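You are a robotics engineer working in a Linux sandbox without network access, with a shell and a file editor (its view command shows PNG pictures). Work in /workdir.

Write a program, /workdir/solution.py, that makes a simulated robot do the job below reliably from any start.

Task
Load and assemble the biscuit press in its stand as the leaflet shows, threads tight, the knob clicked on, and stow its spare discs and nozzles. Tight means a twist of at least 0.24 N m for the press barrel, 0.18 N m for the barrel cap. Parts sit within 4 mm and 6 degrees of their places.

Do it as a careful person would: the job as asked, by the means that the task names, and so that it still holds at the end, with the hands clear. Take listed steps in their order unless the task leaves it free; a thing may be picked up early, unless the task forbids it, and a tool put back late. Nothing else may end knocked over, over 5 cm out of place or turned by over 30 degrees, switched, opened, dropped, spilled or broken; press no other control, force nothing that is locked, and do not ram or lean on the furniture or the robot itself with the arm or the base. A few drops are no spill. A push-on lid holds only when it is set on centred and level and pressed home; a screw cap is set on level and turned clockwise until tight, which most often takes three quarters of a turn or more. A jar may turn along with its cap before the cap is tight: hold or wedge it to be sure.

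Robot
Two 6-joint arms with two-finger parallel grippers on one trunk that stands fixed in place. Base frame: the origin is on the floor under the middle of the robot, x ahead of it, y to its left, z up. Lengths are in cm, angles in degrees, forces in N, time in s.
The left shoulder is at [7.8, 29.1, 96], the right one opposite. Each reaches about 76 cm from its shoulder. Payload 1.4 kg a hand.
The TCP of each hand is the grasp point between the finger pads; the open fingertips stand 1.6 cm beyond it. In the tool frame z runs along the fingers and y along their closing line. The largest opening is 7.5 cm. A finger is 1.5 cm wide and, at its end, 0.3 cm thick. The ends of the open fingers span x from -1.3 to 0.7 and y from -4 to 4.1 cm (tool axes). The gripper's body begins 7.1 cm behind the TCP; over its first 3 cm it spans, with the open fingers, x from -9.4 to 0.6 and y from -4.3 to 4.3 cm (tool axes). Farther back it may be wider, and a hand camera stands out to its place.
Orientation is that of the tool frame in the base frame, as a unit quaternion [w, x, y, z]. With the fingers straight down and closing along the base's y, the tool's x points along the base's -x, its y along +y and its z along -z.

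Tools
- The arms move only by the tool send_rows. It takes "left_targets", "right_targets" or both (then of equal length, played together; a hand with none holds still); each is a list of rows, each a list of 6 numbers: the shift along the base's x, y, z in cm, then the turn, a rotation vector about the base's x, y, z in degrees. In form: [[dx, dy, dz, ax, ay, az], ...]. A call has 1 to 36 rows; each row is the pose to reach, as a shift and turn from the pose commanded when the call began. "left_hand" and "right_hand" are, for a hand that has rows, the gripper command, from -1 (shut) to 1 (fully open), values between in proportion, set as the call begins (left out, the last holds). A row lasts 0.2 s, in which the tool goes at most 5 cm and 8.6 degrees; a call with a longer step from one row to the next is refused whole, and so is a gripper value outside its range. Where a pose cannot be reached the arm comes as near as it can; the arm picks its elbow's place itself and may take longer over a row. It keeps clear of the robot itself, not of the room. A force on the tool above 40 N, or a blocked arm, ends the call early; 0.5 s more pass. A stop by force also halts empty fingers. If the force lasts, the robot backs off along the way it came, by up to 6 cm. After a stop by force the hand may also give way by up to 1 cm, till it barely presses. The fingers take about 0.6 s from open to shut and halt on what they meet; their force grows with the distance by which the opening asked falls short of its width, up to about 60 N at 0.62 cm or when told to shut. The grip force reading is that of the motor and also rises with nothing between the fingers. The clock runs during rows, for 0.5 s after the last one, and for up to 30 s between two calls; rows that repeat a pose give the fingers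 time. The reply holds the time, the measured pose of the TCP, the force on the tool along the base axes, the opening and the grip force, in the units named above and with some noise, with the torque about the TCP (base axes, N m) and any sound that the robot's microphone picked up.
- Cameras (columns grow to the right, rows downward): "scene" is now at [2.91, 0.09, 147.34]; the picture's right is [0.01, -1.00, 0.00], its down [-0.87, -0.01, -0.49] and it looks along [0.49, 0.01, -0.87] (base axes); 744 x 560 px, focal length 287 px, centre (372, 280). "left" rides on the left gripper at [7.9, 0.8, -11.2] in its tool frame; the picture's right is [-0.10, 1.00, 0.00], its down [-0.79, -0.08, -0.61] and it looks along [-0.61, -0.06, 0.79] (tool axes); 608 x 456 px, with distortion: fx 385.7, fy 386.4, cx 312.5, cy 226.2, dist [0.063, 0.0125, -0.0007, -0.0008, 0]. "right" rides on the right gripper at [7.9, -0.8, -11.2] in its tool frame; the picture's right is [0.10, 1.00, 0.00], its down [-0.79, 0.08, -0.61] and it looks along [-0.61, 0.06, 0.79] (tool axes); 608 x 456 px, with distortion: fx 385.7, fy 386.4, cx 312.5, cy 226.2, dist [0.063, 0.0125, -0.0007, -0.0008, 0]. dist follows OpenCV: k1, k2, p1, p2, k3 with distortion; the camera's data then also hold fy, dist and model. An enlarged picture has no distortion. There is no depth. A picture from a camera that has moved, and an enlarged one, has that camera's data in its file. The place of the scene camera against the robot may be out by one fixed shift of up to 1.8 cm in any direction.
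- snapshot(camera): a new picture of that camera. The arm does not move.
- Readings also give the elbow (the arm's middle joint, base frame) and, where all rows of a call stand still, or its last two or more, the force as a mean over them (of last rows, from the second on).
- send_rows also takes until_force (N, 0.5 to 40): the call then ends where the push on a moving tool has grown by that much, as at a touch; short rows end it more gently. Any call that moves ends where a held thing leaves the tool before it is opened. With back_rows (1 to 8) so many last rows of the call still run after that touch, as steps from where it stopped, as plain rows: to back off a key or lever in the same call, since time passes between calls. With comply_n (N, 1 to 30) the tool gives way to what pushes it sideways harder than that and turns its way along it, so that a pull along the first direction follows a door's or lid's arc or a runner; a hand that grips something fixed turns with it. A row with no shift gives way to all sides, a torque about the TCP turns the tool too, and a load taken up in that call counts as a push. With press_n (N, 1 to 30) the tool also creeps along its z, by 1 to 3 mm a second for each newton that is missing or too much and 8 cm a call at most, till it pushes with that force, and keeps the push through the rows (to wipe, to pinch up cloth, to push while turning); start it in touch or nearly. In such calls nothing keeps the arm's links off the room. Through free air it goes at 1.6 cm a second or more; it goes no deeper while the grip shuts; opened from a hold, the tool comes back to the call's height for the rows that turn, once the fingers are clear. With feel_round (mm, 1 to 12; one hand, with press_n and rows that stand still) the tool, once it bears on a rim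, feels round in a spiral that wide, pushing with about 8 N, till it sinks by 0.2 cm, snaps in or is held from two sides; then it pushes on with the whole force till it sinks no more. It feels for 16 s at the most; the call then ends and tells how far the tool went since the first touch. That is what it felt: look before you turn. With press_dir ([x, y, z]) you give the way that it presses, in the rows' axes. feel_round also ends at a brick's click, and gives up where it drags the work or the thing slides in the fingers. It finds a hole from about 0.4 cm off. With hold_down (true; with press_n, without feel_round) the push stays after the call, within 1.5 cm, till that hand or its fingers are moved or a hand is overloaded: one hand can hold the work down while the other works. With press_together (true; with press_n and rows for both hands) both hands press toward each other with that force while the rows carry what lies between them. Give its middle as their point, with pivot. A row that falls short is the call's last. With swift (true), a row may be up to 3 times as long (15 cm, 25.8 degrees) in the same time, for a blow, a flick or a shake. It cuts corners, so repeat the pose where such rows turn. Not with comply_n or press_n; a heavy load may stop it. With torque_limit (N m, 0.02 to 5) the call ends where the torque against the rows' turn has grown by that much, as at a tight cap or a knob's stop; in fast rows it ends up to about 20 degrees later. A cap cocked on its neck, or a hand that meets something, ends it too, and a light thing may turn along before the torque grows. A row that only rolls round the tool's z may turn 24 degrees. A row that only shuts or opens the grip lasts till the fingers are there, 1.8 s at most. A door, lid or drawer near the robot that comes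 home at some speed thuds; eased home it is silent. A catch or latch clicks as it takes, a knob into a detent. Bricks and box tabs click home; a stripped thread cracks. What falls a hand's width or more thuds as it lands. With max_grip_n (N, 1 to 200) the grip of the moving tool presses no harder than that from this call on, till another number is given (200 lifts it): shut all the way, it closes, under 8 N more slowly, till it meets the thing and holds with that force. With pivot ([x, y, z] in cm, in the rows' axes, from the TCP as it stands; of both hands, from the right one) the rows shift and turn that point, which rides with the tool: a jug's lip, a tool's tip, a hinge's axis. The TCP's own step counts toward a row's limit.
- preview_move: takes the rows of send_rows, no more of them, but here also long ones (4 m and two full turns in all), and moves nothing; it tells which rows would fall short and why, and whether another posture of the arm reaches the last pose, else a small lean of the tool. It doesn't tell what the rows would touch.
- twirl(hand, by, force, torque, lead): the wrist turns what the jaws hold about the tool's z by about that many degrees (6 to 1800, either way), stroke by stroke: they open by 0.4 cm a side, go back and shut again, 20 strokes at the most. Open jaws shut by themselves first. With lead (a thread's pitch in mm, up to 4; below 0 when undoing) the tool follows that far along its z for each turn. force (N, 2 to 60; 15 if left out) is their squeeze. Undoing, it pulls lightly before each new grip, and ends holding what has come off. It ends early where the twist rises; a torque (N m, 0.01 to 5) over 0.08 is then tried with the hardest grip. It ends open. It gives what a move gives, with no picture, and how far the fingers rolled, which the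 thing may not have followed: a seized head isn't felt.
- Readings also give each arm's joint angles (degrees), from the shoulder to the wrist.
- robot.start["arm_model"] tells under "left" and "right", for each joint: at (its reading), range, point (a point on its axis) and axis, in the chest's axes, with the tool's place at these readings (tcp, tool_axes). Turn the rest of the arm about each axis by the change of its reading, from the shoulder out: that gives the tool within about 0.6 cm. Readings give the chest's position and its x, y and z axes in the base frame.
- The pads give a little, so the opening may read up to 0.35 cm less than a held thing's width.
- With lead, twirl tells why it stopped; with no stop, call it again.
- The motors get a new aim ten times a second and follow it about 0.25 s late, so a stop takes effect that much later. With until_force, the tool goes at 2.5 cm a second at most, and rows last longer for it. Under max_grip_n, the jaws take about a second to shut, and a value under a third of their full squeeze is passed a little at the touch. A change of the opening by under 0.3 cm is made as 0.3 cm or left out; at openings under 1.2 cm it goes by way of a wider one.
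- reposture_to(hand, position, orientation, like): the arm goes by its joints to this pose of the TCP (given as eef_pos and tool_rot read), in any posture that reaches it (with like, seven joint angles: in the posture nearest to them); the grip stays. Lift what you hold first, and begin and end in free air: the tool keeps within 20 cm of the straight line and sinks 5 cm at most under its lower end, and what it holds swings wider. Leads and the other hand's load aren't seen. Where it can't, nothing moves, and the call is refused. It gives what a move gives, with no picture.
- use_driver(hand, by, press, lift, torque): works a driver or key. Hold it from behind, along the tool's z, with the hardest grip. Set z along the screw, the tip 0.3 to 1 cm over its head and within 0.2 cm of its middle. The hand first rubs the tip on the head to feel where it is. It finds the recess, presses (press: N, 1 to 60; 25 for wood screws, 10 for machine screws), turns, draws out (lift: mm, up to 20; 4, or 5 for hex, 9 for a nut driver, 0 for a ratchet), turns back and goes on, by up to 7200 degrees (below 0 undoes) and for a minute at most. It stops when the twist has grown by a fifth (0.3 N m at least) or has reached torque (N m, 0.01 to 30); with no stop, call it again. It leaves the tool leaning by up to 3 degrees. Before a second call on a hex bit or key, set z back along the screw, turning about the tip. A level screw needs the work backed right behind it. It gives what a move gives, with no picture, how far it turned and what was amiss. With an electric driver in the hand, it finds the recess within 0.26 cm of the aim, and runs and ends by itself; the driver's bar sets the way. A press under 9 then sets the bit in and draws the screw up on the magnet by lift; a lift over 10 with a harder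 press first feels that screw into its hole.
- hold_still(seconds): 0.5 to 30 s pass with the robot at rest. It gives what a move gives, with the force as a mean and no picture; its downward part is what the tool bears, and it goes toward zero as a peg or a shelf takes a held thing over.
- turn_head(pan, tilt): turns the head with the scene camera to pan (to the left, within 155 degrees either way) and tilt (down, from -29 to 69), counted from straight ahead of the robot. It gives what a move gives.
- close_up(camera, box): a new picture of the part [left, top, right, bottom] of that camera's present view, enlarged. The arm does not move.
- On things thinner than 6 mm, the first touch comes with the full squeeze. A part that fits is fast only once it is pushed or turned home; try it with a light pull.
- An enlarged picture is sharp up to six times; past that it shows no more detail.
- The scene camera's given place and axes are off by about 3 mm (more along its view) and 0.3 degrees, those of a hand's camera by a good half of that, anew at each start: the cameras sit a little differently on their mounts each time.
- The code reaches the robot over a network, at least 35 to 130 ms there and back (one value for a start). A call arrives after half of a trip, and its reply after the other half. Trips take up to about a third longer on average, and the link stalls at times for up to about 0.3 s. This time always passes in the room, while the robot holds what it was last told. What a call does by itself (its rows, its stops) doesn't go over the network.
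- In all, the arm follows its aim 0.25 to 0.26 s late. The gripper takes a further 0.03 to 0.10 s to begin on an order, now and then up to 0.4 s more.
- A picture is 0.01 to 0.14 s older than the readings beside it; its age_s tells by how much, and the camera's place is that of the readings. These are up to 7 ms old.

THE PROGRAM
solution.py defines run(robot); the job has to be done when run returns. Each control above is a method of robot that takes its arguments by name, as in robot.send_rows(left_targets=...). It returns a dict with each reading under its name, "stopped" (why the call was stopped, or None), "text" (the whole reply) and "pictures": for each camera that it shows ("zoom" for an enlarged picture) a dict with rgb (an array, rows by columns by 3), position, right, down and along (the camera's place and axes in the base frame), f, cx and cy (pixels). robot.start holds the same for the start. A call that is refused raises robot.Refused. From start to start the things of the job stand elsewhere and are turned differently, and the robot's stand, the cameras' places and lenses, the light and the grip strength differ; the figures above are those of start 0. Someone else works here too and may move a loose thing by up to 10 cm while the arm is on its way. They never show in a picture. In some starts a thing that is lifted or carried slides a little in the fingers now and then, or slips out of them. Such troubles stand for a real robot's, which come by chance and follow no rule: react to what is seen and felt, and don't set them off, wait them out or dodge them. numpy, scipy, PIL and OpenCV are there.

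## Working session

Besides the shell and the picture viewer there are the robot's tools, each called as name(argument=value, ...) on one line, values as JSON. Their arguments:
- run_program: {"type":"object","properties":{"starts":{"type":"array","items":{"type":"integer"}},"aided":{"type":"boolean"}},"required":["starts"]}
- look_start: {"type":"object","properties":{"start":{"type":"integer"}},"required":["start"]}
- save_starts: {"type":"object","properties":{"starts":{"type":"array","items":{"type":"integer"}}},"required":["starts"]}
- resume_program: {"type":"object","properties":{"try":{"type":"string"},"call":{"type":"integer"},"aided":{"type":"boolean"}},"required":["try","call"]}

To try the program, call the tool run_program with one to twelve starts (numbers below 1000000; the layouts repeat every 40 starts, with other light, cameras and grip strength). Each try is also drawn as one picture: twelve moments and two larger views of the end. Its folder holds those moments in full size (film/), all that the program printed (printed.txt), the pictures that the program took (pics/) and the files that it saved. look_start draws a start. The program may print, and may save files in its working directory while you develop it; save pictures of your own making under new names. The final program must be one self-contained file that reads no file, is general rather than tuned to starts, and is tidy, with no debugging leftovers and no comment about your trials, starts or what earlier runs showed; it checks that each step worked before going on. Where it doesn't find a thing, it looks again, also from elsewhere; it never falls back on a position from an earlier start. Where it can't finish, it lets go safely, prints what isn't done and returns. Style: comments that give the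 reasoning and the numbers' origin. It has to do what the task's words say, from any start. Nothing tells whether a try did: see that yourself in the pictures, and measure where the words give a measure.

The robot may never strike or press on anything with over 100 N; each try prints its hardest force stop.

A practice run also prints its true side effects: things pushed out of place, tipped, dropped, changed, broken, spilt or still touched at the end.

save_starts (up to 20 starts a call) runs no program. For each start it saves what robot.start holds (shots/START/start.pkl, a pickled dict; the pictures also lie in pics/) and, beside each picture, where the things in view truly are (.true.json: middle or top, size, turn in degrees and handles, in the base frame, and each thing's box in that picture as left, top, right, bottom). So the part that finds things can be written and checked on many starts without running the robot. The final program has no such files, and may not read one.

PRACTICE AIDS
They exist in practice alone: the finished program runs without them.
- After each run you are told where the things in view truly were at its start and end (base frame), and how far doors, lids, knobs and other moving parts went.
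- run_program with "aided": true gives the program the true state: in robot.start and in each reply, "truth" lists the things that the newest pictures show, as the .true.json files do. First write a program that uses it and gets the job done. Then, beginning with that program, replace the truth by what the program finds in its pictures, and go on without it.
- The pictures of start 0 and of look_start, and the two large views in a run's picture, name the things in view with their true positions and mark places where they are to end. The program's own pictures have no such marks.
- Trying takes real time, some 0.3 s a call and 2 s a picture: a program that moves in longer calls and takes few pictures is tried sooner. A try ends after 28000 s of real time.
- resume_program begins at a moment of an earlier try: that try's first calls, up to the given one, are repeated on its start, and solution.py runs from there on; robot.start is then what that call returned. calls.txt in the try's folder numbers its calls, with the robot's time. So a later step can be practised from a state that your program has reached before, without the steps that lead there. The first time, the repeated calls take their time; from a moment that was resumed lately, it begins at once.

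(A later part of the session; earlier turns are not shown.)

```bash
cd /workdir && cat src/e_arm.py src/f_plan.py
```

```text
# ---------------------------------------------------------------------------
# Arms. Moves are planned in joint angles, because the joints' friction and the
# errors of their readings both belong to single joints.
# ---------------------------------------------------------------------------

# Link lengths and joint ranges as robot.start["arm_model"] gives them.
UPPER_ARM, FOREARM, WRIST, HAND = 26.4, np.array([24.5, 0, 6]), 7.4, np.array([4.4, 0, 16.63])
LOWEST = np.array([-148, -88, 2, -88, 2, -118.0])
HIGHEST = np.array([173, 118, 175, 88, 178, 118.0])
DOWN = np.diag([-1.0, 1, -1])
PARKED = np.array([-45, 0, 95, 80, 90, 0.0])    # swung outward, clear of the head camera's view of the table
# Friction makes each joint stop this many degrees short of its aim, moving up and moving down.
DRAG = np.array([[0.35, 1.55, 0.75, 1.2, 1.05, 0.85], [0.35, 1.75, 1.45, 1.15, 1.05, 0.85]])
STIFFNESS = np.array([1.4, 1.4, 1.4, 0.42, 0.175, 0.175])       # N m for each degree that a joint trails its aim
FULL_OPENING = 7.5
TIP = np.array([0, 0, 1.6])     # midway between the fingertips' ends, in the tool frame
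TIP_CORNERS = TIP + np.outer((-0.69, 0.69), X)


class Failure(Exception):
    """A step did not work out."""


class Stopped(Failure):
    """The robot ended a move early."""


class Link:
    """The robot, with its latest readings at hand."""

    def __init__(self, robot):
        self.robot, self.reading = robot, dict(robot.start)

    def call(self, control, **arguments):
        try:
            reply = getattr(self.robot, control)(**arguments)
        except self.robot.Refused as refusal:
            raise Failure(f"the robot refused a call: {refusal}") from refusal
        self.reading.update(reply)
        return reply


class Arm:
    def __init__(self, link, name):
        self.link, self.name, self.side = link, name, 1 if name == "right" else -1
        self.base = np.array(link.reading["chest position"]) + (6, -30 * self.side, 0)
        self.aim, self.drag = self.joints, DRAG.copy()
        shot, q = link.reading["pictures"][name], self.read("tool_rot")
        self.mount = inv(pose(self.read("eef_pos"), Rotation.from_quat(np.roll(q, -1)).as_matrix())) @ camera_pose(shot)
        self.mount_doubt = spread(0.16, 0.15)
        # What the readings miss: an offset for each joint, a shift of the whole arm against the
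        # head camera, and a small remainder that holds only near the posture of the last picture.
        self.error = np.zeros(15)
        self.doubt = np.diag(np.r_[[2.5] * 6, [1.0] * 3, [0.15] * 3, [0.3] * 3] ** 2)
        self.looked_from = self.joints
        self.load, self.hold = None, None       # the part in the hand, and its pose in the tool frame
        self.taken_from, self.held_width = None, 0.0

    def read(self, key):
        return np.array(self.link.reading[f"{self.name}_{key}"], float)

    @property
    def joints(self):
        return np.delete(self.read("joint angles"), 2)

    @property
    def opening(self):
        return float(self.read("opening"))

    @property
    def touches(self):
        """Whether the hand bears on something. In free air the upward force reads within 1.2 N of zero."""
        return self.read("contact_force")[2] > 1.6

    @property
    def has_lost_load(self):
        return self.load is not None and self.opening < self.held_width / 2

    def support(self):
        """The upward force on the hand, as a mean over a short rest."""
        self.play([self.aim] * 4)
        return self.read("mean force")[2]

    def chain(self, q):
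        """Elbow, wrist and tool pose for joint angles (or an array of them), taken at face value."""
        q0, q1, q2, q3, q4, q5 = np.moveaxis(q, -1, 0)
        turret = about(2, self.side * q0)
        elbow = self.base + turret @ (2 * X) + turret @ about(1, q1) @ (UPPER_ARM * Z)
        wrist = elbow + turret @ about(1, q1 + q2 - 90) @ FOREARM
        pitch = turret @ about(1, q1 + q2 + q3 - 180)
        R = pitch @ about(0, self.side * (90 - q4)) @ about(2, -self.side * q5) @ DOWN
        return elbow, wrist, pose(wrist - pitch @ (WRIST * Z) + R @ HAND, R)

    def tool(self, q=None, error=None):
        """Where the tool truly is at these readings."""
        q, error = self.joints if q is None else q, self.error if error is None else error
        return nudged(self.chain(q + error[:6])[2], np.r_[error[6:9], 0, 0, 0] + error[9:])

    def solve(self, T):
        """The readings at which the tool truly is at T (NaN out of reach); undoes tool()."""
        T = nudged(T, -np.r_[self.error[6:9], 0, 0, 0] - self.error[9:])
        x, y, z = np.moveaxis(T[..., :3, 3] - T[..., :3, :3] @ HAND - self.base, -1, 0)
        azimuth = np.degrees(np.arctan2(y, x))
        M = about(2, -azimuth) @ T[..., :3, :3] @ DOWN
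        pitch, roll = np.arctan2(M[..., 0, 2], M[..., 2, 2]), np.arctan2(M[..., 1, 0], M[..., 1, 1])
        out, up = np.hypot(x, y) - 2 + WRIST * np.sin(pitch), z + WRIST * np.cos(pitch)
        span, forearm = np.hypot(out, up), norm(FOREARM)
        with np.errstate(invalid="ignore"):
            q1 = np.arctan2(out, up) - np.arccos((UPPER_ARM ** 2 + span ** 2 - forearm ** 2) / (2 * UPPER_ARM * span))
            q2 = np.arccos((span ** 2 - UPPER_ARM ** 2 - forearm ** 2) / (2 * UPPER_ARM * forearm))
        q2 = q2 + np.arctan2(FOREARM[2], FOREARM[0])
        q4 = np.pi / 2 + self.side * np.arcsin(np.clip(M[..., 1, 2], -1, 1))
        q = [self.side * np.radians(azimuth), q1, q2, pitch + np.pi - q1 - q2, q4, -self.side * roll]
        return np.degrees(np.stack(q, -1)) - self.error[:6]

    # -- learning the errors from pictures --

    def camera(self):
        """The hand camera's pose, its covariance, and how the pose depends on the errors."""
        kept = np.exp(-norm((self.joints - self.looked_from) / (40, 40, 40, 60, 60, 120)))
        fade = np.r_[np.ones(9), np.full(6, kept)]
        self.error, self.doubt = self.error * fade, self.doubt * np.outer(fade, fade)
        self.doubt[9:, 9:] += spread(0.15, 0.3) * (1 - kept ** 2) + spread(0.02, 0.04)
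        self.looked_from = self.joints
        T = self.tool() @ self.mount
        H = np.array([step_between(T, self.tool(error=self.error + 0.01 * e) @ self.mount) for e in np.eye(15)]).T * 100
        return T, H @ self.doubt @ H.T, H

    def learn(self, expected, found, found_covariance):
        T, covariance, H = expected
        gain = self.doubt @ H.T @ np.linalg.inv(covariance)
        self.error = self.error + gain @ step_between(T, found)
        self.doubt = self.doubt - gain @ (covariance - found_covariance) @ gain.T

    # -- moving --

    def play(self, aims, opening=None, **options):
        """Sends joint aims as rows, with more rows between them where a step would be too long."""
        if opening is not None:
            options[f"{self.name}_hand"] = float(np.clip(2 * opening / FULL_OPENING - 1, -1, 1))
        # A row may be 5 cm and 8.6 degrees long. A load is carried at half that speed, so it doesn't fly far if it slips.
        rows, last, longest = [], self.aim, (2.3, 6) if self.load else (4.5, 8)
        for aim in aims:
            tenths = self.chain(np.linspace(last, aim, 11))[2]
            steps = np.array([step_between(a, b) for a, b in zip(tenths, tenths[1:])]) * 10
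            count = int(max(norm(steps[:, :3], axis=1).max() / longest[0], norm(steps[:, 3:], axis=1).max() / longest[1])) + 1
            rows += list(np.linspace(last, aim, count + 1)[1:])
            last = aim
        for first in range(0, len(rows), 36):
            start, batch = self.chain(self.aim)[2], np.array(rows[first:first + 36])
            targets = [step_between(start, T).tolist() for T in self.chain(batch)[2]]
            reply = self.link.call("send_rows", **{f"{self.name}_targets": targets}, **options)
            self.aim = batch[-1]
            if reply["stopped"]:
                self.reset_aim()
                raise Stopped(f"the {self.name} arm was stopped: {reply['stopped']}")
        return reply

    def reset_aim(self):
        """Rows count from the commanded pose, which gets uncertain by a stop or a row that falls short; this commands a known one."""
        self.aim = self.joints
        T = self.chain(self.aim)[2]
        with suppress(Failure):
            self.link.call("reposture_to", hand=self.name, position=T[:3, 3].tolist(), like=self.read("joint angles").tolist(),
                           orientation=np.roll(Rotation.from_matrix(T[:3, :3]).as_quat(), 1).tolist())

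    def lead(self, direction):
        """How far ahead of the joints the aim has to be for them to move that way."""
        return np.where(direction > 0, self.drag[0], self.drag[1]) * np.sign(direction)

    def rest(self, q):
        """The aim in the middle of the friction's dead band, where the joints stick firmly at q."""
        return q + (self.drag[0] - self.drag[1]) / 2

    def strain(self, q, force):
        """How far the aim has to lie beyond the joint angles q for the TCP to push with a force."""
        levers = np.degrees(self.chain(q + 0.01 * np.eye(6))[2][:, :3, 3] - self.chain(q)[2][:3, 3])       # in metres
        return levers @ force / STIFFNESS

    def hardest_push(self, q):
        """The downward force at which the aim leads the TCP by 13 cm; not much later the arm counts as blocked."""
        return 13 * 20 / norm((self.chain(q + self.strain(q, -20 * Z))[2] - self.chain(q)[2])[:3, 3])

    def bear_down(self, path, force, **options):
        """Takes the joints from the first point of a path through the others, pushing straight down, and keeps the push."""
        aims = [q + self.lead(np.sign(q - before)) + self.strain(q, -force * Z) for before, q in zip(path, path[1:])]
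        return self.play(aims + aims[-1:] * 2, **options)

    def follow(self, path, **options):
        """Takes the joints through a path, each led by its drag in the direction that it moves.
        What the joints miss at its end corrects the drag for the next move, unless something holds them up."""
        aims, at, way = [], self.joints, np.zeros(6)
        for q in path:
            moving = np.abs(q - at) > 0.06
            way = np.where(moving, np.sign(q - at), way)
            lead = np.where(way == 0, self.rest(np.zeros(6)), self.lead(way))
            if not aims:
                aims.append(at + lead)
            at = np.where(moving, q, at)
            aims.append(at + lead)
        reply = self.play(aims + [aims[-1]] * 2 + [self.rest(at)], **options)
        if self.has_lost_load:
            raise Failure(f"the {self.load.name} has slipped out of the fingers")
        if not self.touches:
            short = np.clip((at - self.joints) * way, -0.4, 0.4)
            self.drag = np.clip(self.drag + 0.6 * short * np.array([way > 0, way < 0]), 0.4 * DRAG, 1.3 * DRAG + 0.3)
        return reply

    def line(self, T, pitch=1.5, **options):
        """Takes the tool straight to T, by pitch (cm) a row."""
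        start = self.tool()
        step = step_between(start, T)
        count = int(max(norm(step[:3]) / pitch, norm(step[3:]) / 5)) + 1
        path = self.solve(np.array([nudged(start, step * (k + 1) / count) for k in range(count)]))
        if np.isnan(path).any():
            raise Failure(f"the {self.name} arm cannot reach that far")
        return self.follow(path, **options)

    def by_wrist(self, q, point, goal):
        """q with the wrist's joints changed so that a point of the tool comes over goal, at much the same height."""
        def place(joints):
            return apply(self.tool(joints), point) * (1, 1, 0.6)
        J = np.array([place(q + e) - place(q) for e in np.eye(6)[3:]]).T
        miss = np.r_[goal[:2] - place(q)[:2], 0]
        return q + np.r_[0, 0, 0, np.linalg.solve(J.T @ J + np.diag([0.002, 0.002, 0.02]), J.T @ miss)]

    def settle(self, T, point=TIP, tolerance=(0.06, 0.12)):
        """Creeps up on T until a point of the tool is within tolerance, sideways and in height. The big joints
        move in jerks of a millimetre or two, so the last bit is left to the wrist."""
        goal = apply(T, point)
        for _ in range(7):
            miss = goal - apply(self.tool(), point)
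            if norm(miss[:2]) > 0.3 or abs(miss[2]) > tolerance[1] or norm(step_between(self.tool(), T)[3:]) > 1.2:
                self.line(T)
            elif norm(miss[:2]) > tolerance[0]:
                self.follow([self.by_wrist(self.joints, point, goal)])
            else:
                return
        if norm(goal - apply(self.tool(), point)) > 0.8:
            self.reset_aim()
            raise Failure(f"the {self.name} hand does not get where it should")

    def set_fingers(self, opening, force=200):
        self.play([self.aim] * (7 if opening == 0 else 3), opening, max_grip_n=force)

# ---------------------------------------------------------------------------
# Planning: how to hold a part, and how to get there without touching anything.
# ---------------------------------------------------------------------------

# Balls (x, y, z, radius) that cover the hand in the tool frame, with a margin on all but the fingers.
FINGER_BALLS = np.array([(0.55, 0.14, 1.45, 0.16), (-0.6, 0.14, 1.45, 0.16), (0.45, 0.2, 0.6, 0.25), (-1.2, 0.2, 0.6, 0.25),
                         (0.35, 0.3, -0.6, 0.35), (-2.0, 0.3, -0.6, 0.35), (0.1, 0.7, -2.4, 0.7), (-2.8, 0.6, -2.4, 0.7),
                         (-0.3, 1.1, -4.8, 1.1), (-2.4, 1.0, -4.8, 1.1), (-4.5, 0.9, -4.8, 1.1)])
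HAND_BALLS = np.array([(x, y, -8.9, 2.6) for x in (-7.7, -4.4, -1.1) for y in (-2.8, 0, 2.8)]
                      + [(x, y, -7.4, 1.0) for x in (-9.2, 0.4) for y in (-4.2, 4.2)]
                      + [(-4.4, 0, -13, 4.5), (-4.4, 0, -18, 5.0), (8.4, 0, -12.2, 2.9), (5.2, 0, -13, 1.8), (2, 0, -13.3, 1.8)])
# The robot's mounting plate overhangs the table. Its front edge, underside and top, as preview_move shows them:
PLATE_EDGE, PLATE_BOTTOM, PLATE_TOP = 16.0, 79.5, 85.5
LEAN = 0.5      # the leaflets lean back by this much for each cm of height


def drawn_up(tool, height):
    """A tool pose raised by so much: straight up or, near the robot, along the fingers and out from under its plate."""
    along = tool[..., :3, 2] / np.minimum(tool[..., 2:3, 2], -0.7)
    return pose(height * np.where(tool[..., :1, 3] < PLATE_EDGE + 8, along, Z)) @ tool


def gaps_to_robot(points, shoulder):
    """How far points are from the robot's plate and from one of its shoulders."""
    to_plate = np.hypot(np.maximum(points[..., 0] - PLATE_EDGE, 0), points[..., 2] - points[..., 2].clip(PLATE_BOTTOM, PLATE_TOP))
    local = points - shoulder
    to_shoulder = np.hypot(np.maximum(norm(local[..., :2], axis=-1) - 6.3, 0), local[..., 2] - local[..., 2].clip(-10, 2))
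    return np.minimum(to_plate, to_shoulder)


def hand_balls(opening):
    fingers = FINGER_BALLS + (0, opening / 2, 0, 0)
    return np.vstack([fingers, fingers * (1, -1, 1, 1), HAND_BALLS])


def load_balls(part, hold):
    """Balls round the corners of a part that sits at pose hold in the tool frame."""
    corners = np.vstack([solid.corners[::2] for solid in part.solids] + [Z * part.height / 2])
    return np.c_[apply(hold, corners), np.full(len(corners), 0.05)]


def arm_balls(arm, q, balls):
    """Centres and radii of the hand's balls and of three round the forearm, at each set of joint angles."""
    elbow, wrist, _ = arm.chain(q + arm.error[:6])
    links = np.stack([wrist + share * (elbow - wrist) for share in (0, 0.3, 0.6)], 1) + arm.error[6:9]
    centres = np.concatenate([apply(arm.tool(q), balls[:, :3]), links], 1)
    return centres.reshape(-1, 3), np.tile(np.r_[balls[:, 3], 5.5, 5, 5], len(q))


def gaps_to(body, centres, radii):
    """How far each ball is from a body; only roughly if that is more than 3 cm."""
    local = apply(inv(body.pose), centres)
    gaps = norm(np.maximum(np.maximum(body.corners.min(0) - local, local - body.corners.max(0)), 0), axis=1) - radii
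    near = np.flatnonzero(gaps < 3)
    if len(near):
        exact = np.min([(local[near] @ s.planes[:, :3].T - s.planes[:, 3]).max(1) for s in body.solids], axis=0)
        gaps[near] = np.maximum(exact - radii[near], np.where(gaps[near] > -radii[near], gaps[near], -np.inf))
    return gaps


class Room:
    """Everything a hand has to keep clear of."""
    CELL, CORNER, SHAPE = 0.5, np.array([5.0, -75.0]), (190, 320)       # a map of the table top

    def __init__(self, parts):
        self.parts, self.table = parts, None
        self.backdrop = np.full(self.SHAPE, 50.0)       # distance to the foot of the leaflets and the wall
        self.bare = np.zeros(self.SHAPE)                # distance to the nearest spot that is not bare table
        self.beyond = np.zeros(self.SHAPE)              # distance beyond the table's edge
        self.busy = {}                                  # balls round an arm that stays at its work, by arm

    def look_up(self, chart, xy):
        cells = ((xy - self.CORNER) / self.CELL + 0.5).astype(int)
        return chart[np.clip(cells[..., 0], 0, self.SHAPE[0] - 1), np.clip(cells[..., 1], 0, self.SHAPE[1] - 1)]

    def bodies(self, *left_out):
        return [p for p in self.parts.values() if p.pose is not None and not p.held and p not in left_out]

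    def gaps_to_backdrop(self, points):
        return self.look_up(self.backdrop, points[..., :2] - LEAN * (points[..., 2:] - self.table) * (1, 0))

    def open_view(self, arm, tools, points):
        """By how many degrees the lines of sight from a hand's camera to points pass the robot and the leaflets."""
        eyes = (tools @ arm.mount)[..., None, :3, 3]
        sights = np.linspace(0.05, 0.7, 9)[:, None] * (points[..., None, :] - eyes)
        gaps = np.minimum(gaps_to_robot(eyes + sights, arm.base), self.gaps_to_backdrop(eyes + sights))
        return np.degrees(gaps / norm(sights, axis=-1)).min(-1)

    def clearance(self, arm, q, balls, bodies):
        """The least gap between the arm, at each set of joint angles, and the room."""
        centres, radii = arm_balls(arm, q, balls)
        gaps = np.minimum(centres[:, 2] - self.table, self.gaps_to_backdrop(centres)) - radii
        for body in bodies:
            gaps = np.minimum(gaps, gaps_to(body, centres, radii))
        for other in self.busy.keys() - {arm}:
            gaps = np.minimum(gaps, (cdist(centres, self.busy[other][0]) - self.busy[other][1]).min(1) - radii)
        gaps = gaps.reshape(len(q), -1).min(1)
        # The robot keeps 0.5 cm between the hand and its own plate and shoulder, and judges that by the joints' aims.
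        for joints in (q + DRAG[0] * (0, 1, 1, 0, 0, 0), q + arm.error[:6]):
            own = gaps_to_robot(apply(arm.chain(joints)[2], balls[:, :3]), arm.base) - balls[:, 3]
            gaps = np.minimum(gaps, (own.min(1) - 0.6) / 2)
        return gaps

    def cost(self, arm, poses, balls, bodies, margin=0.6):
        """How awkward each tool pose is: inf if out of reach or colliding, else from 0 up."""
        q = arm.solve(poses.reshape(-1, 4, 4))
        slack = np.nan_to_num(np.minimum(q - LOWEST, HIGHEST - q), nan=-1.0)
        slack[:, 2] -= 22       # near full stretch the elbow has to turn far for the smallest move
        cost, fine = np.full(len(q), np.inf), slack.min(1) > 3
        if fine.any():
            gap = self.clearance(arm, q[fine], balls, bodies)
            low = apply(poses.reshape(-1, 4, 4)[fine], HAND_BALLS[:, :3])[..., 2] - HAND_BALLS[:, 3] - self.table
            cost[fine] = (np.where(gap > 0, 0, np.inf) + (np.clip(1 - gap / margin, 0, 1)) ** 2
                          + np.clip(1 - low.min(1) / 4, 0, 1) * 2      # things of other jobs are up to 4 cm high
                          + (np.clip(1 - slack[fine] / (15, 15, 30, 12, 15, 15), 0, 1) ** 2).sum(1) * 2)
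        return cost.reshape(poses.shape[:-2])

    def route(self, arm, goal, balls, bodies):
        """Joint angles that lead to goal clear of the room: straight, or over one or two points higher up."""
        start, scale = arm.joints, np.array([1, 1, 0.8, 0.5, 0.4, 0.25])
        at_ends = self.clearance(arm, np.array([start, goal]), balls, bodies)

        def passable(points):
            q = np.vstack([np.linspace(a, b, int(np.abs((b - a) * scale).max() / 1.5) + 2) for a, b in zip(points, points[1:])])
            way = np.r_[0, np.cumsum(norm(np.diff(arm.chain(q)[2][:, :3, 3], axis=0), axis=1))]
            needed = np.minimum(1.5, np.minimum(at_ends[0] + 0.25 * way, at_ends[1] + 0.25 * (way[-1] - way)) - 0.2)
            return (self.clearance(arm, q, balls, bodies) > needed).all()

        if passable([start, goal]):
            return [goal]
        random = np.random.default_rng(0)
        for size in (0.5, 1, 2):
            shares = random.uniform(-0.1, 1.1, (60, 1)).clip(0, 1)
            vias = start + shares * (goal - start) + size * random.normal((0, -10, -2, 4, 0, 0), (7, 8, 10, 12, 8, 14), (60, 6))
            vias = np.vstack([vias] + [arm.solve(lifted(arm.tool(q), size * h)) for q in (start, goal) for h in (4, 7, 10)])
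            vias = vias[((vias > LOWEST + (2, 2, 22, 2, 2, 2)) & (vias < HIGHEST - 2)).all(1)]
            vias = vias[self.clearance(arm, vias, balls, bodies) > 1.5] if len(vias) else vias
            firsts = [v for v in vias if passable([start, v, v])]
            options = [[v] for v in firsts] + [[v, w] for v in firsts[-12:] for w in vias[-12:]]
            options.sort(key=lambda o: norm(np.diff([start, *o, goal], axis=0) * scale, axis=1).sum() + 10 * len(o))
            for option in options:
                if passable([start, *option, goal]):
                    return [*option, goal]
        return None


def rim_grips(part, tilt, anywhere=False):
    """Tool poses in a part's frame that close across its axis, tilted about the closing line by up to so
    many degrees from straight down its axis. Returns them, a cost that prefers deep grips, and the opening."""
    R = about(2, 90) @ about(1, np.arange(-tilt, tilt + 1, 7.5)) @ DOWN        # closing along x, across the ring's flats
    grips, costs = [], []
    for height in part.grips if anywhere else [part.grip]:
        for share in (1, 0.6, 0.3) if part.reach > 0.5 else (1,):
            # The pads widen backward, so the middle of a deep grip lies behind the TCP.
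            grips.append(pose(Z * height + R @ (np.array([0.3, 0, 1]) * part.reach * share - TIP), R))
            costs.append(np.full(len(R), 3 * (1 - share) + (height != part.grip)))
    return np.concatenate(grips), np.concatenate(costs), part.width


def flat_grips(disc):
    """Tool poses in a disc's frame that take it by its rim off a flat top, with the fingertips' lowest corners on that top."""
    tilts = np.arange(-45, 46, 7.5)
    R = about(2, 90) @ about(1, tilts) @ DOWN
    corners = apply(pose(R=R), TIP_CORNERS)
    # The less the fingers tilt, the more of their ends' width is low enough to touch the rim.
    shift = np.clip(np.abs(tilts) / 45, 0, 1)[:, None] * 0.8 * (corners[np.arange(len(R)), corners[..., 2].argmin(1)] - R @ TIP) + R @ TIP
    shift[:, 2] = corners[..., 2].min(1) - 0.08
    return pose(-shift, R), (tilts / 30) ** 2, disc.width


def face_grips(disc):
    """Tool poses in a disc's frame that pinch it by its faces, the tips 0.3 cm short of its centre."""
    R = np.array([about(1, -90) @ about(2, turn) for turn in (90, -90)])
    return pose(Z * disc.grip - R @ (TIP + 0.3 * Z), R), np.zeros(2), disc.height


def likenesses(part):
    """The turns after which a part is the same: about its axis and, if it is two-sided, end over end."""
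    spins = upright((0, 0, 0), np.arange(0, 360, part.period or 10))
    return np.concatenate([spins, spins @ pose(Z * part.height, about(0, 180))]) if part.two_sided else spins
```

```bash
cd /workdir && cat src/g_survey.py src/h_world.py
```

```text
# ---------------------------------------------------------------------------
# Finding things: the head camera maps the table, the hand cameras look closely.
# ---------------------------------------------------------------------------

FOUND = 0.42            # a fit with a lower score shows something else
GLIMPSED = 0.3          # the same for a find that more looks are to bear out
TRACKED = 0.22          # the same for a fit that begins close to where the thing has to be
USUAL_TABLE = 73.0      # only where the search begins: the stand's apparent size gives the true height


def lying(shift, turn=10.0, lean=0.3):
    """Covariance of a thing on a level top: free to slide and turn, not to rise."""
    return spread((shift, shift, 0.03 + 0.02 * lean), (lean, lean, turn))


def neighbours(picture, body, bodies):
    """Those bodies that may hide this one in the picture or border on it."""
    def cone(b):
        to_middle = apply(b.pose, b.corners.mean(0)) - picture.pose[:3, 3]
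        return to_middle, np.degrees(norm(np.ptp(b.corners, axis=0)) / 2 / norm(to_middle))
    direction, width = cone(body)
    return [b for b in bodies if b is not body and (b.held or angle(cone(b)[0], direction) < width + cone(b)[1] + 4)]


def covered_by(picture, bodies, margin):
    """Mask of the pixels that show these bodies, grown by margin pixels."""
    mask = np.zeros(picture.size[::-1], np.uint8)
    for body in bodies:
        for solid in body.solids:
            corners = apply(inv(picture.pose) @ body.pose, solid.corners)
            if corners[:, 2].max() > 1:
                cv2.fillConvexPoly(mask, cv2.convexHull(picture.project(corners).clip(-3000, 3000).astype(np.int32)), 1)
    return cv2.dilate(mask, np.ones((2 * margin + 1,) * 2, np.uint8)) > 0


def blobs(heat, radius):
    """How much a map stands out at each place as a spot of that radius; wide areas and long lines don't."""
    heat = cv2.GaussianBlur(heat, (0, 0), 0.6 * radius)
    grid = np.stack(np.meshgrid(*map(np.arange, heat.shape[::-1])), -1)
    steps = ring_points(2 * radius, 0, 12)[:6, :2]
    return heat - np.max([sample(heat, grid + step) + sample(heat, grid - step) for step in steps], axis=0) / 2


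def colour_spots(picture, part, room, known):
    """Pixels where a spot of a part's colour and size stands out, other than on some known bodies."""
    columns, rows = np.meshgrid(*[np.arange(0, n, 4) for n in picture.size])
    grid = np.stack([columns, rows], -1)
    ground = picture.at_height(grid, room.table + 0.7 * part.mark).reshape(*rows.shape, 3)
    size = min(part.radius, 7) * picture.focal[0] / 4 / np.median(norm(ground - picture.pose[:3, 3], axis=2))
    heat, table = picture.likeness(part.colour), picture.likeness("table")
    if part.colour == "steel":      # it mirrors the table, so only its edges amid bare table give it away
        heat = heat * np.clip(np.hypot(*np.gradient(picture.light)) * 25 - 0.4, 0, 1) * cv2.blur(table, (int(20 * size) + 1,) * 2)
    if part.colour == "white":      # glare makes the pale table nearly white too
        heat = heat * (1 - table)
    heat = blobs(cv2.blur(heat * ~covered_by(picture, known, 3), (4, 4))[rows, columns], size)
    # What stands right before a leaflet blends with it on the map, hence the 3 cm of grace.
    heat *= (room.look_up(room.backdrop, ground[..., :2] - (3, 0)) > 0) & (room.look_up(room.beyond, ground[..., :2]) < 4)
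    for _ in range(3 if part.radius > 5 else 5):
        peak = np.unravel_index(heat.argmax(), heat.shape)
        if heat[peak] < 0.015:
            return
        heat[norm(grid - grid[peak], axis=2) < 4 * 1.5 * size] = 0
        yield grid[peak]


def fits_at(picture, part, pixel, rests, floor, doubt, reach, bodies):
    """The best few fits of a part near a pixel, in some poses on a floor of the given height, facing any way."""
    trials = []
    for rest in rests:
        spot, slant = picture.at_height(pixel, floor + apply(rest, Z * part.mark)[2])[0], abs(rest[0, 2])
        for yaw in np.arange(0, 360, 15 / slant) if slant > 0.05 else np.arange(0, part.period or 1, 10):
            body = Body(part.solids, upright((*spot[:2], floor), yaw) @ rest)
            trials.append(Fit(picture, body, doubt, neighbours(picture, body, bodies)).slide(reach))
    return [fit.refine() for fit in sorted(trials, key=lambda f: -f.score)[:3] if fit.score > 0.2]


def search(picture, part, room, bodies):
    """Fits of a part as it was laid out, at each spot of its colour where there is room for it."""
    known = [b for b in bodies if b.held or b.colour == part.colour or part.colour in ("steel", "white")]
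    doubt, reach = lying(3, 10, 3 if part.name == "barrel" else 0.3), min(0.6 * part.radius, 2.2) + 0.6
    for pixel in colour_spots(picture, part, room, known):
        for fit in fits_at(picture, part, pixel, [part.laid_out], room.table, doubt, reach, bodies):
            foot = np.r_[apply(fit.pose, Z * part.height / 2)[:2], room.table + 0.9]
            if all(gaps_to(body, foot[None], np.array([0.5])) > 0 for body in room.bodies(part, part.carrier)):
                yield fit


def search_fallen(picture, part, room, bodies, place=None):
    """Fits of a part at any tilt, on the table or on other things: at each spot of its colour, and round a given place."""
    twins = [b for b in room.bodies(part) if b.colour == part.colour and b.name not in ("barrel", "plunger")]
    spots = [(pixel, min(0.6 * part.radius, 2.2) + 0.8) for pixel in colour_spots(picture, part, room, twins + [b for b in bodies if b.held])]
    for pixel, reach in spots + ([] if place is None else [(picture.pixel([place])[0], 4.0)]):
        floors = [room.table + 0.3]
        for body in room.bodies(part):
            top = apply(body.pose, body.corners)[:, 2].max() - 1
            if np.abs(np.subtract(floors, top)).min() > 1.5 and gaps_to(body, picture.at_height(pixel, top + part.mark), np.zeros(1)) < part.mark + 1:
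                floors.append(top)
        for floor in floors:
            for fit in fits_at(picture, part, pixel, resting_poses(part) + leaning_poses(part), floor, spread((3, 3, 1), 8), reach, bodies):
                if all(norm(apply(fit.pose, Z * part.height / 2) - twin.middle) > 1.5 for twin in twins):
                    yield fit


def merit(fit, part):
    """How surely a fit shows a part: borne out from end to end, wholly in view, and amid bare table."""
    in_view = fit.framed ** 2 * min(fit.seen / (2 * np.ptp(fit.body.corners, axis=0).max()), 1)
    doubts = sum(norm(apply(fit.pose, Z * part.height / 2) - place) < 2 for place in part.not_at)
    return 0.7 ** doubts * fit.score * np.sqrt(min(fit.evenness / 0.8, 1)) * in_view * min(0.4 + fit.colour_share(-1), 1)


def chart_table(room, picture, bodies):
    """Marks from an overview where the table is bare, and where it ends at a leaflet or the wall."""
    cells = np.stack(np.meshgrid(*map(np.arange, room.SHAPE), indexing="ij"), -1) * room.CELL + room.CORNER
    pixels = picture.pixel(np.c_[cells.reshape(-1, 2), np.full(cells[..., 0].size, room.table)]).reshape(cells.shape)
    top = ((norm(picture.hue, axis=2) < 0.1) & (picture.light > -0.7)).astype(np.float32)
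    top = cv2.morphologyEx((sample(top, pixels) > 0.5).astype(np.uint8), cv2.MORPH_OPEN, np.ones((3, 5), np.uint8))
    top |= sample(covered_by(picture, bodies, 4).astype(np.float32), pixels) > 0.5
    top = cv2.morphologyEx(top, cv2.MORPH_CLOSE, np.ones((7, 7), np.uint8))
    _, labels, stats, _ = cv2.connectedComponentsWithStats(top)
    top = labels == 1 + stats[1:, cv2.CC_STAT_AREA].argmax()
    in_front = np.maximum.accumulate(top[::-1], axis=0)[::-1] | ~top.any(0)
    outline = cv2.fillConvexPoly(np.ones(room.SHAPE, np.uint8), cv2.convexHull(cv2.findNonZero(top.astype(np.uint8))), 0)
    room.bare, room.beyond = distance_transform_edt(top) * room.CELL, distance_transform_edt(outline) * room.CELL
    room.backdrop = distance_transform_edt(in_front, (0.89, 1)) * room.CELL


class World:
    """What is known of the room, and the looks and free moves that keep it up to date."""

    def __init__(self, robot):
        self.link, self.parts = Link(robot), make_parts()
        self.arms = [Arm(self.link, name) for name in ("left", "right")]
        self.room, self.stand, self.hues = Room(self.parts), self.parts["stand"], {}

    def picture(self, camera, box=None):
        if box is None:
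            shot = self.link.call("snapshot", camera=camera)["pictures"][camera]
        else:
            shot = self.link.call("close_up", camera=camera, box=[float(edge) for edge in box])["pictures"]["zoom"]
        picture = Picture(shot, self.hues.get(camera))
        self.hues.setdefault(camera, picture.table_hue)
        return picture

    # -- the head camera --

    def enlarged(self, centre, half):
        """The head camera's close-up of the table within half (cm, along x and y) of a point."""
        view = self.overview
        corners = view.pixel([(centre[0] + i * half[0], centre[1] + j * half[1], self.room.table) for i in (-1, 1) for j in (-1, 1)])
        size = np.minimum(max(np.ptp(corners, axis=0) / (4, 3)) * np.array([4, 3]), view.size)
        low = np.clip((corners.min(0) + corners.max(0) - size) / 2, 0, view.size - size)
        return self.picture("scene", [*low, *(low + size)])

    def tiles(self):
        """Close-ups of all that the arms can reach: 15 to 75 cm ahead and some 50 cm to either side."""
        return [self.enlarged((x, y), (21, 31)) for x in (33, 58) for y in (-20, 26)]

    def accept(self, part, fits, needed=FOUND):
        """Takes a part's pose from the best of some fits and returns that fit, if it is good enough."""
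        best = max(fits, key=lambda fit: merit(fit, part), default=None)
        if best is None or merit(best, part) < needed:
            part.pose = None
            return None
        part.pose = best.pose
        if part.name == "drying block":
            self.spot_discs(best.picture)
        if part.name == "dough" and part.carrier:
            part.carrier.pose = part.pose @ inv(part.laid_out)
        return best

    def spot(self, pictures, part, others=()):
        """Searches pictures for a part: as it was laid out or, once it has been handled, however it may lie."""
        bodies = self.room.bodies(part) + list(others)
        if part.laid_out is not None:
            return self.accept(part, [fit for picture in pictures for fit in search(picture, part, self.room, bodies)])
        part.carrier = None
        if self.accept(part, [fit for picture in pictures for fit in search_fallen(picture, part, self.room, bodies)]):
            part.leads.append(part.middle)

    def spot_discs(self, picture):
        """The discs start on the drying block: one flat on its pedestal, two on edge in its slots."""
        rack = self.parts["drying block"]
        places = [pose((*PEDESTAL, 2.2))] + [on_edge(*slot, 1.2) for slot in BLOCK_SLOTS]
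        discs = [part for part in self.parts.values() if part.carrier is rack]

        def fits(turn):
            turned_rack = Body(rack.solids, rack.pose @ upright((0, 0, 0), turn))
            return turned_rack.pose, [max((Fit(picture, Body(disc.solids, turned_rack.pose @ place), lying(0.4, 2, 2), [turned_rack])
                                           .slide(0.8).refine() for place in places), key=lambda f: f.score) for disc in discs]

        rack.pose, found = max(fits(0), fits(180), key=lambda option: sum(fit.score for fit in option[1]))
        for disc, fit in zip(discs, found):
            disc.pose = fit.pose if fit.score > TRACKED else None

    def missing(self):
        """The things to search for. The saucer and the discs are found by way of the dough and the drying block."""
        rack = self.parts["drying block"]
        return [part for part in self.parts.values()
                if part.pose is None and part.name != "saucer" and not (part.carrier is rack and rack.pose is None)]

    def spot_missing(self, pictures, others=()):
        for part in self.missing():
            self.spot(pictures, part, others)

    def survey(self):
        """Finds the table and the parts with the head camera, the arms swung out of its way; then calibrates the arms."""
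        room = self.room
        for arm in self.arms:
            arm.reset_aim()
            arm.follow(np.linspace(arm.joints, PARKED, 4)[1:])
        self.link.call("turn_head", pan=0, tilt=58)
        self.overview, room.table = self.picture("scene"), USUAL_TABLE
        chart_table(room, self.overview, [])
        tiles = self.tiles()
        fit = self.spot(tiles, self.stand)
        if not fit:
            raise Failure("the stand is not in sight")
        fit = Fit(fit.picture, self.stand, spread(3, (0.2, 0.2, 3)), []).refine()
        self.stand.pose, room.table = upright(fit.pose[:3, 3], heading(fit.pose[:3, 0])), fit.pose[2, 3]
        self.spot_missing(tiles)
        chart_table(room, self.overview, room.bodies())
        for arm in self.arms:
            self.calibrate(arm)

    def look_round(self):
        """Checks with the head camera where the loose things are, and searches for those that are gone."""
        for arm in self.arms:
            self.park(arm)
        tiles = self.tiles()
        for part in self.room.bodies():
            if part.pose is None or part.seat is not None or part.name == "saucer" or part.carrier is self.parts["drying block"]:
                continue
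            if part.laid_out is None:       # it may lie any way, which takes a close look to tell
                part.leads.append(part.middle)
            elif part.pose[0, 3] > PLATE_EDGE + 7:      # the plate hides what is nearer
                others = self.room.bodies(part)
                self.accept(part, [Fit(tile, part, lying(0.7, 5), neighbours(tile, part, others)).slide(1.0).refine() for tile in tiles])
            elif part.not_at and norm(part.middle - part.not_at[-1]) < 1:
                part.pose = None
        self.spot_missing(tiles)
        if self.stand.pose is None:
            raise Failure("the stand is not in sight")
        self.move_with_stand()

    def seek(self, part):
        """Follows the leads to a fallen part with a hand's camera. Two more looks, from two sides, have to bear out a find."""
        while part.leads:
            place = part.leads.pop(0)
            arm = min(self.arms, key=lambda arm: norm(arm.base - place))
            for picture in self.views(arm, place, 28, 2):
                picture.pose, bodies = arm.tool() @ arm.mount, [body for body in self.in_view(arm) if body is not part]
                if self.accept(part, list(search_fallen(picture, part, self.room, bodies, place)), GLIMPSED):
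                    looks = (self.sight(arm, look, part, spread(0.4, 4), 1.0) for look in self.views(arm, part.middle, 22, 3))
                    if len(list(islice(filter(None, looks), 2))) == 2:
                        part.pose, part.leads = come_to_rest(part, part.pose, self.room.table), []
                        return
                    part.not_at.append(part.middle)
            part.pose = None

    def find_missing(self):
        """Searches with the hands' cameras: where a lead points, then all over, first where the head camera can't see."""
        places = ((19, 4), (19, 20), (19, 36), (36, 2), (36, 18), (36, 36), (56, 6), (56, 26))
        for (x, y), arm in product(places, self.arms):
            for part in self.parts.values():
                self.seek(part)
            if not self.missing():
                return
            for picture in self.views(arm, np.array([x, -arm.side * y, self.room.table]), 32, 1):
                picture.pose = arm.tool() @ arm.mount
                self.spot_missing([picture], self.in_view(arm)[-1:])
        for part in self.missing():
            if part.period != 360:      # perhaps it has fallen over
                part.laid_out = None

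    # -- free moves --

    def balls(self, arm):
        hand = hand_balls(arm.opening)
        return np.vstack([hand, load_balls(arm.load, arm.hold)]) if arm.load else hand

    def go(self, arm, q):
        if np.isnan(q).any():
            raise Failure(f"the {arm.name} arm cannot reach that far")
        for rise in (0, 3, 3):      # a hand that is hemmed in first rises out of that
            if rise:
                arm.line(drawn_up(arm.tool(), rise), 0.8)
            path = self.room.route(arm, q, self.balls(arm), self.room.bodies())
            if path:
                return arm.follow(path)
        raise Failure(f"there is no clear way for the {arm.name} arm")

    def park(self, arm):
        if arm not in self.room.busy and np.abs(arm.joints - PARKED).max() > 3:
            self.go(arm, PARKED)

    def bring(self, arm, T):
        """Takes a hand to T, the other arm out of the way first."""
        self.park(self.arms[arm is self.arms[0]])
        if norm(step_between(arm.tool(), T)) > 0.1:
            self.go(arm, arm.solve(T))

    # -- the hand cameras --

    def in_view(self, arm):
        """All that a hand's camera may see, its own fingers and their load included."""
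        if arm.load:
            arm.load.pose = arm.tool() @ arm.hold
        hand = Body(finger_solids(arm.opening), arm.tool(), held=True)
        return self.room.bodies() + [hand] + [arm.load] * bool(arm.load)

    def sight(self, arm, picture, part, covariance, reach):
        """Fits a part that stands in the room, and corrects both its pose and the arm's errors by that."""
        expected = arm.camera()
        picture.pose = expected[0]
        fit = track(picture, part, covariance, neighbours(picture, part, self.in_view(arm)), reach, expected[1])
        if fit.score < TRACKED or fit.seen < min(2 * part.radius, 8):
            return False
        arm.learn(expected, fit.camera, fit.camera_covariance)
        picture.pose = arm.tool() @ arm.mount
        part.pose = picture.pose @ inv(fit.camera) @ fit.pose
        return True

    def sight_stand(self, arm, picture, shift=0.1, reach=1.0):
        found = self.sight(arm, picture, self.stand, spread((shift, shift, 0.01), (0.01, 0.01, 4 * shift)), reach)
        self.move_with_stand()
        return found

    def sight_work(self, arm, part):
        """Takes a look at the stand or, where that is out of view, at a part that sits in it."""
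        picture = self.picture(arm.name)
        if not self.sight_stand(arm, picture):
            before = part.pose
            self.sight(arm, picture, part, spread((0.1, 0.1, 0.3), 0.3), 0.6)
            self.stand.pose = pose((part.pose - before)[:3, 3]) @ self.stand.pose
            self.move_with_stand()

    def move_with_stand(self):
        self.stand.pose = upright((*self.stand.pose[:2, 3], self.room.table), heading(self.stand.pose[:3, 0]))
        for part in self.parts.values():
            if part.seat is not None:
                part.pose = self.stand.pose @ part.seat

    def sight_load(self, arm, picture):
        """Measures how the load sits in the hand. It can slide and pivot between the pads, but hardly across them."""
        picture.pose, axes = arm.tool() @ arm.mount, block_diag(*[arm.tool()[:3, :3]] * 2)
        firm, slid = (axes @ doubt @ axes.T for doubt in (spread((0.15, 0.1, 0.1), (0.7, 1.5, 0.7)), spread((0.6, 0.2, 0.6), (2, 6, 2))))
        part, others = arm.load, neighbours(picture, arm.load, self.in_view(arm))
        shape = Body(squashed_dough(arm.hold[1, :3], arm.opening + 0.08), part.pose, True) if part.name == "dough" else part
        fit = track(picture, shape, firm, others, 1.2, if_moved=slid)
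        if fit.score > TRACKED:
            arm.hold, part.pose = inv(arm.tool()) @ fit.pose, fit.pose
        return fit.score > TRACKED

    def sight_fingers(self, arm, picture):
        """The camera sits some 2 mm from its given place on the hand; the fingers in its picture show how."""
        picture.pose = arm.mount
        fit = Fit(picture, Body(finger_solids(arm.opening), pose()), EXACT, [], arm.mount_doubt).slide(0.6).refine()
        if fit.score > FOUND:
            arm.mount, arm.mount_doubt = fit.camera, fit.camera_covariance + spread(0.02, 0.02)

    def views(self, arm, point, distance, count):
        """Takes the hand's camera to so many viewpoints in turn, each from another side, and yields their pictures of a point."""
        R = (about(2, np.arange(0, 360, 15))[:, None] @ about(1, np.array([-30, -15, 0, 15, 30])) @ DOWN).reshape(-1, 3, 3)
        sights = arm.mount[:3, 3] + distance * unit(np.array([-0.45, 0, 0.9]))      # between the fingers, ahead of their tips
        tools = pose(point - R @ sights, R)
        steep = angle_from_down(R @ unit(sights - arm.mount[:3, 3]))
        costs = self.room.cost(arm, tools, hand_balls(FULL_OPENING), self.room.bodies(), 5) * 3 + ((steep - 25) / 20) ** 2
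        costs += np.clip(25 - self.room.open_view(arm, tools, point), 0, None) ** 2 / 40
        for _ in range(count if np.isfinite(costs.min()) else 0):
            best = tools[costs.argmin()]
            costs += [4 * np.exp(-(norm(step_between(best, T)[3:]) / 50) ** 2) for T in tools]
            self.bring(arm, best)
            yield self.picture(arm.name)

    def look_out(self, arm, tool, seat, part=None):
        """A pose near tool from which the hand's camera sees the stand around a seat, and the top of a part in it."""
        marks = [apply(self.stand.pose, ring_points(3.4, BOARD + 0.7, 12, seat[:2, 3]))]
        if part:
            marks.append(apply(part.pose, part.corners[part.corners[:, 2] > part.height - 0.05][::2]))
        riders = [(b.solids, inv(arm.tool() @ arm.mount) @ b.pose) for b in self.in_view(arm) if b.held]
        back = unit(tool[:3, 0] * (1, 1, 0))
        shifts = np.array([a * back + b * np.cross(Z, back) for a in (0, -2, -4, 3, 6, 9, 12, 16) for b in (0, -3.5, 3.5)])
        tools = pose(shifts) @ tool
        costs = 0.02 * norm(shifts, axis=1) + 0.02 * self.room.cost(arm, tools, self.balls(arm), self.room.bodies())
        for k in np.flatnonzero(np.isfinite(costs)):
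            view = inv(tools[k] @ arm.mount)
            placed = riders + [(b.solids, view @ b.pose) for b in self.room.bodies() if b.name != "barrel"]
            for points in (apply(view, mark) for mark in marks):
                framed = (np.abs(points[:, :2]) < points[:, 2:] * (0.72, 0.52)).all(1)
                costs[k] -= min((framed & (cast(placed, unit(points))[0] > norm(points, axis=1) - 0.4)).mean(), 0.45)
        return tools[costs.argmin()]

    def calibrate(self, arm):
        """Looks at the stand from two postures, which shows most of what an arm's joint readings miss."""
        seen = 0
        for picture in self.views(arm, self.stand.middle, 30, 6):
            self.sight_fingers(arm, picture)
            seen += self.sight_stand(arm, picture, 0.02, 1.5 if seen else 6)
            if seen == 2:
                return
        if not seen:
            raise Failure(f"the {arm.name} hand's camera does not find the stand")
```

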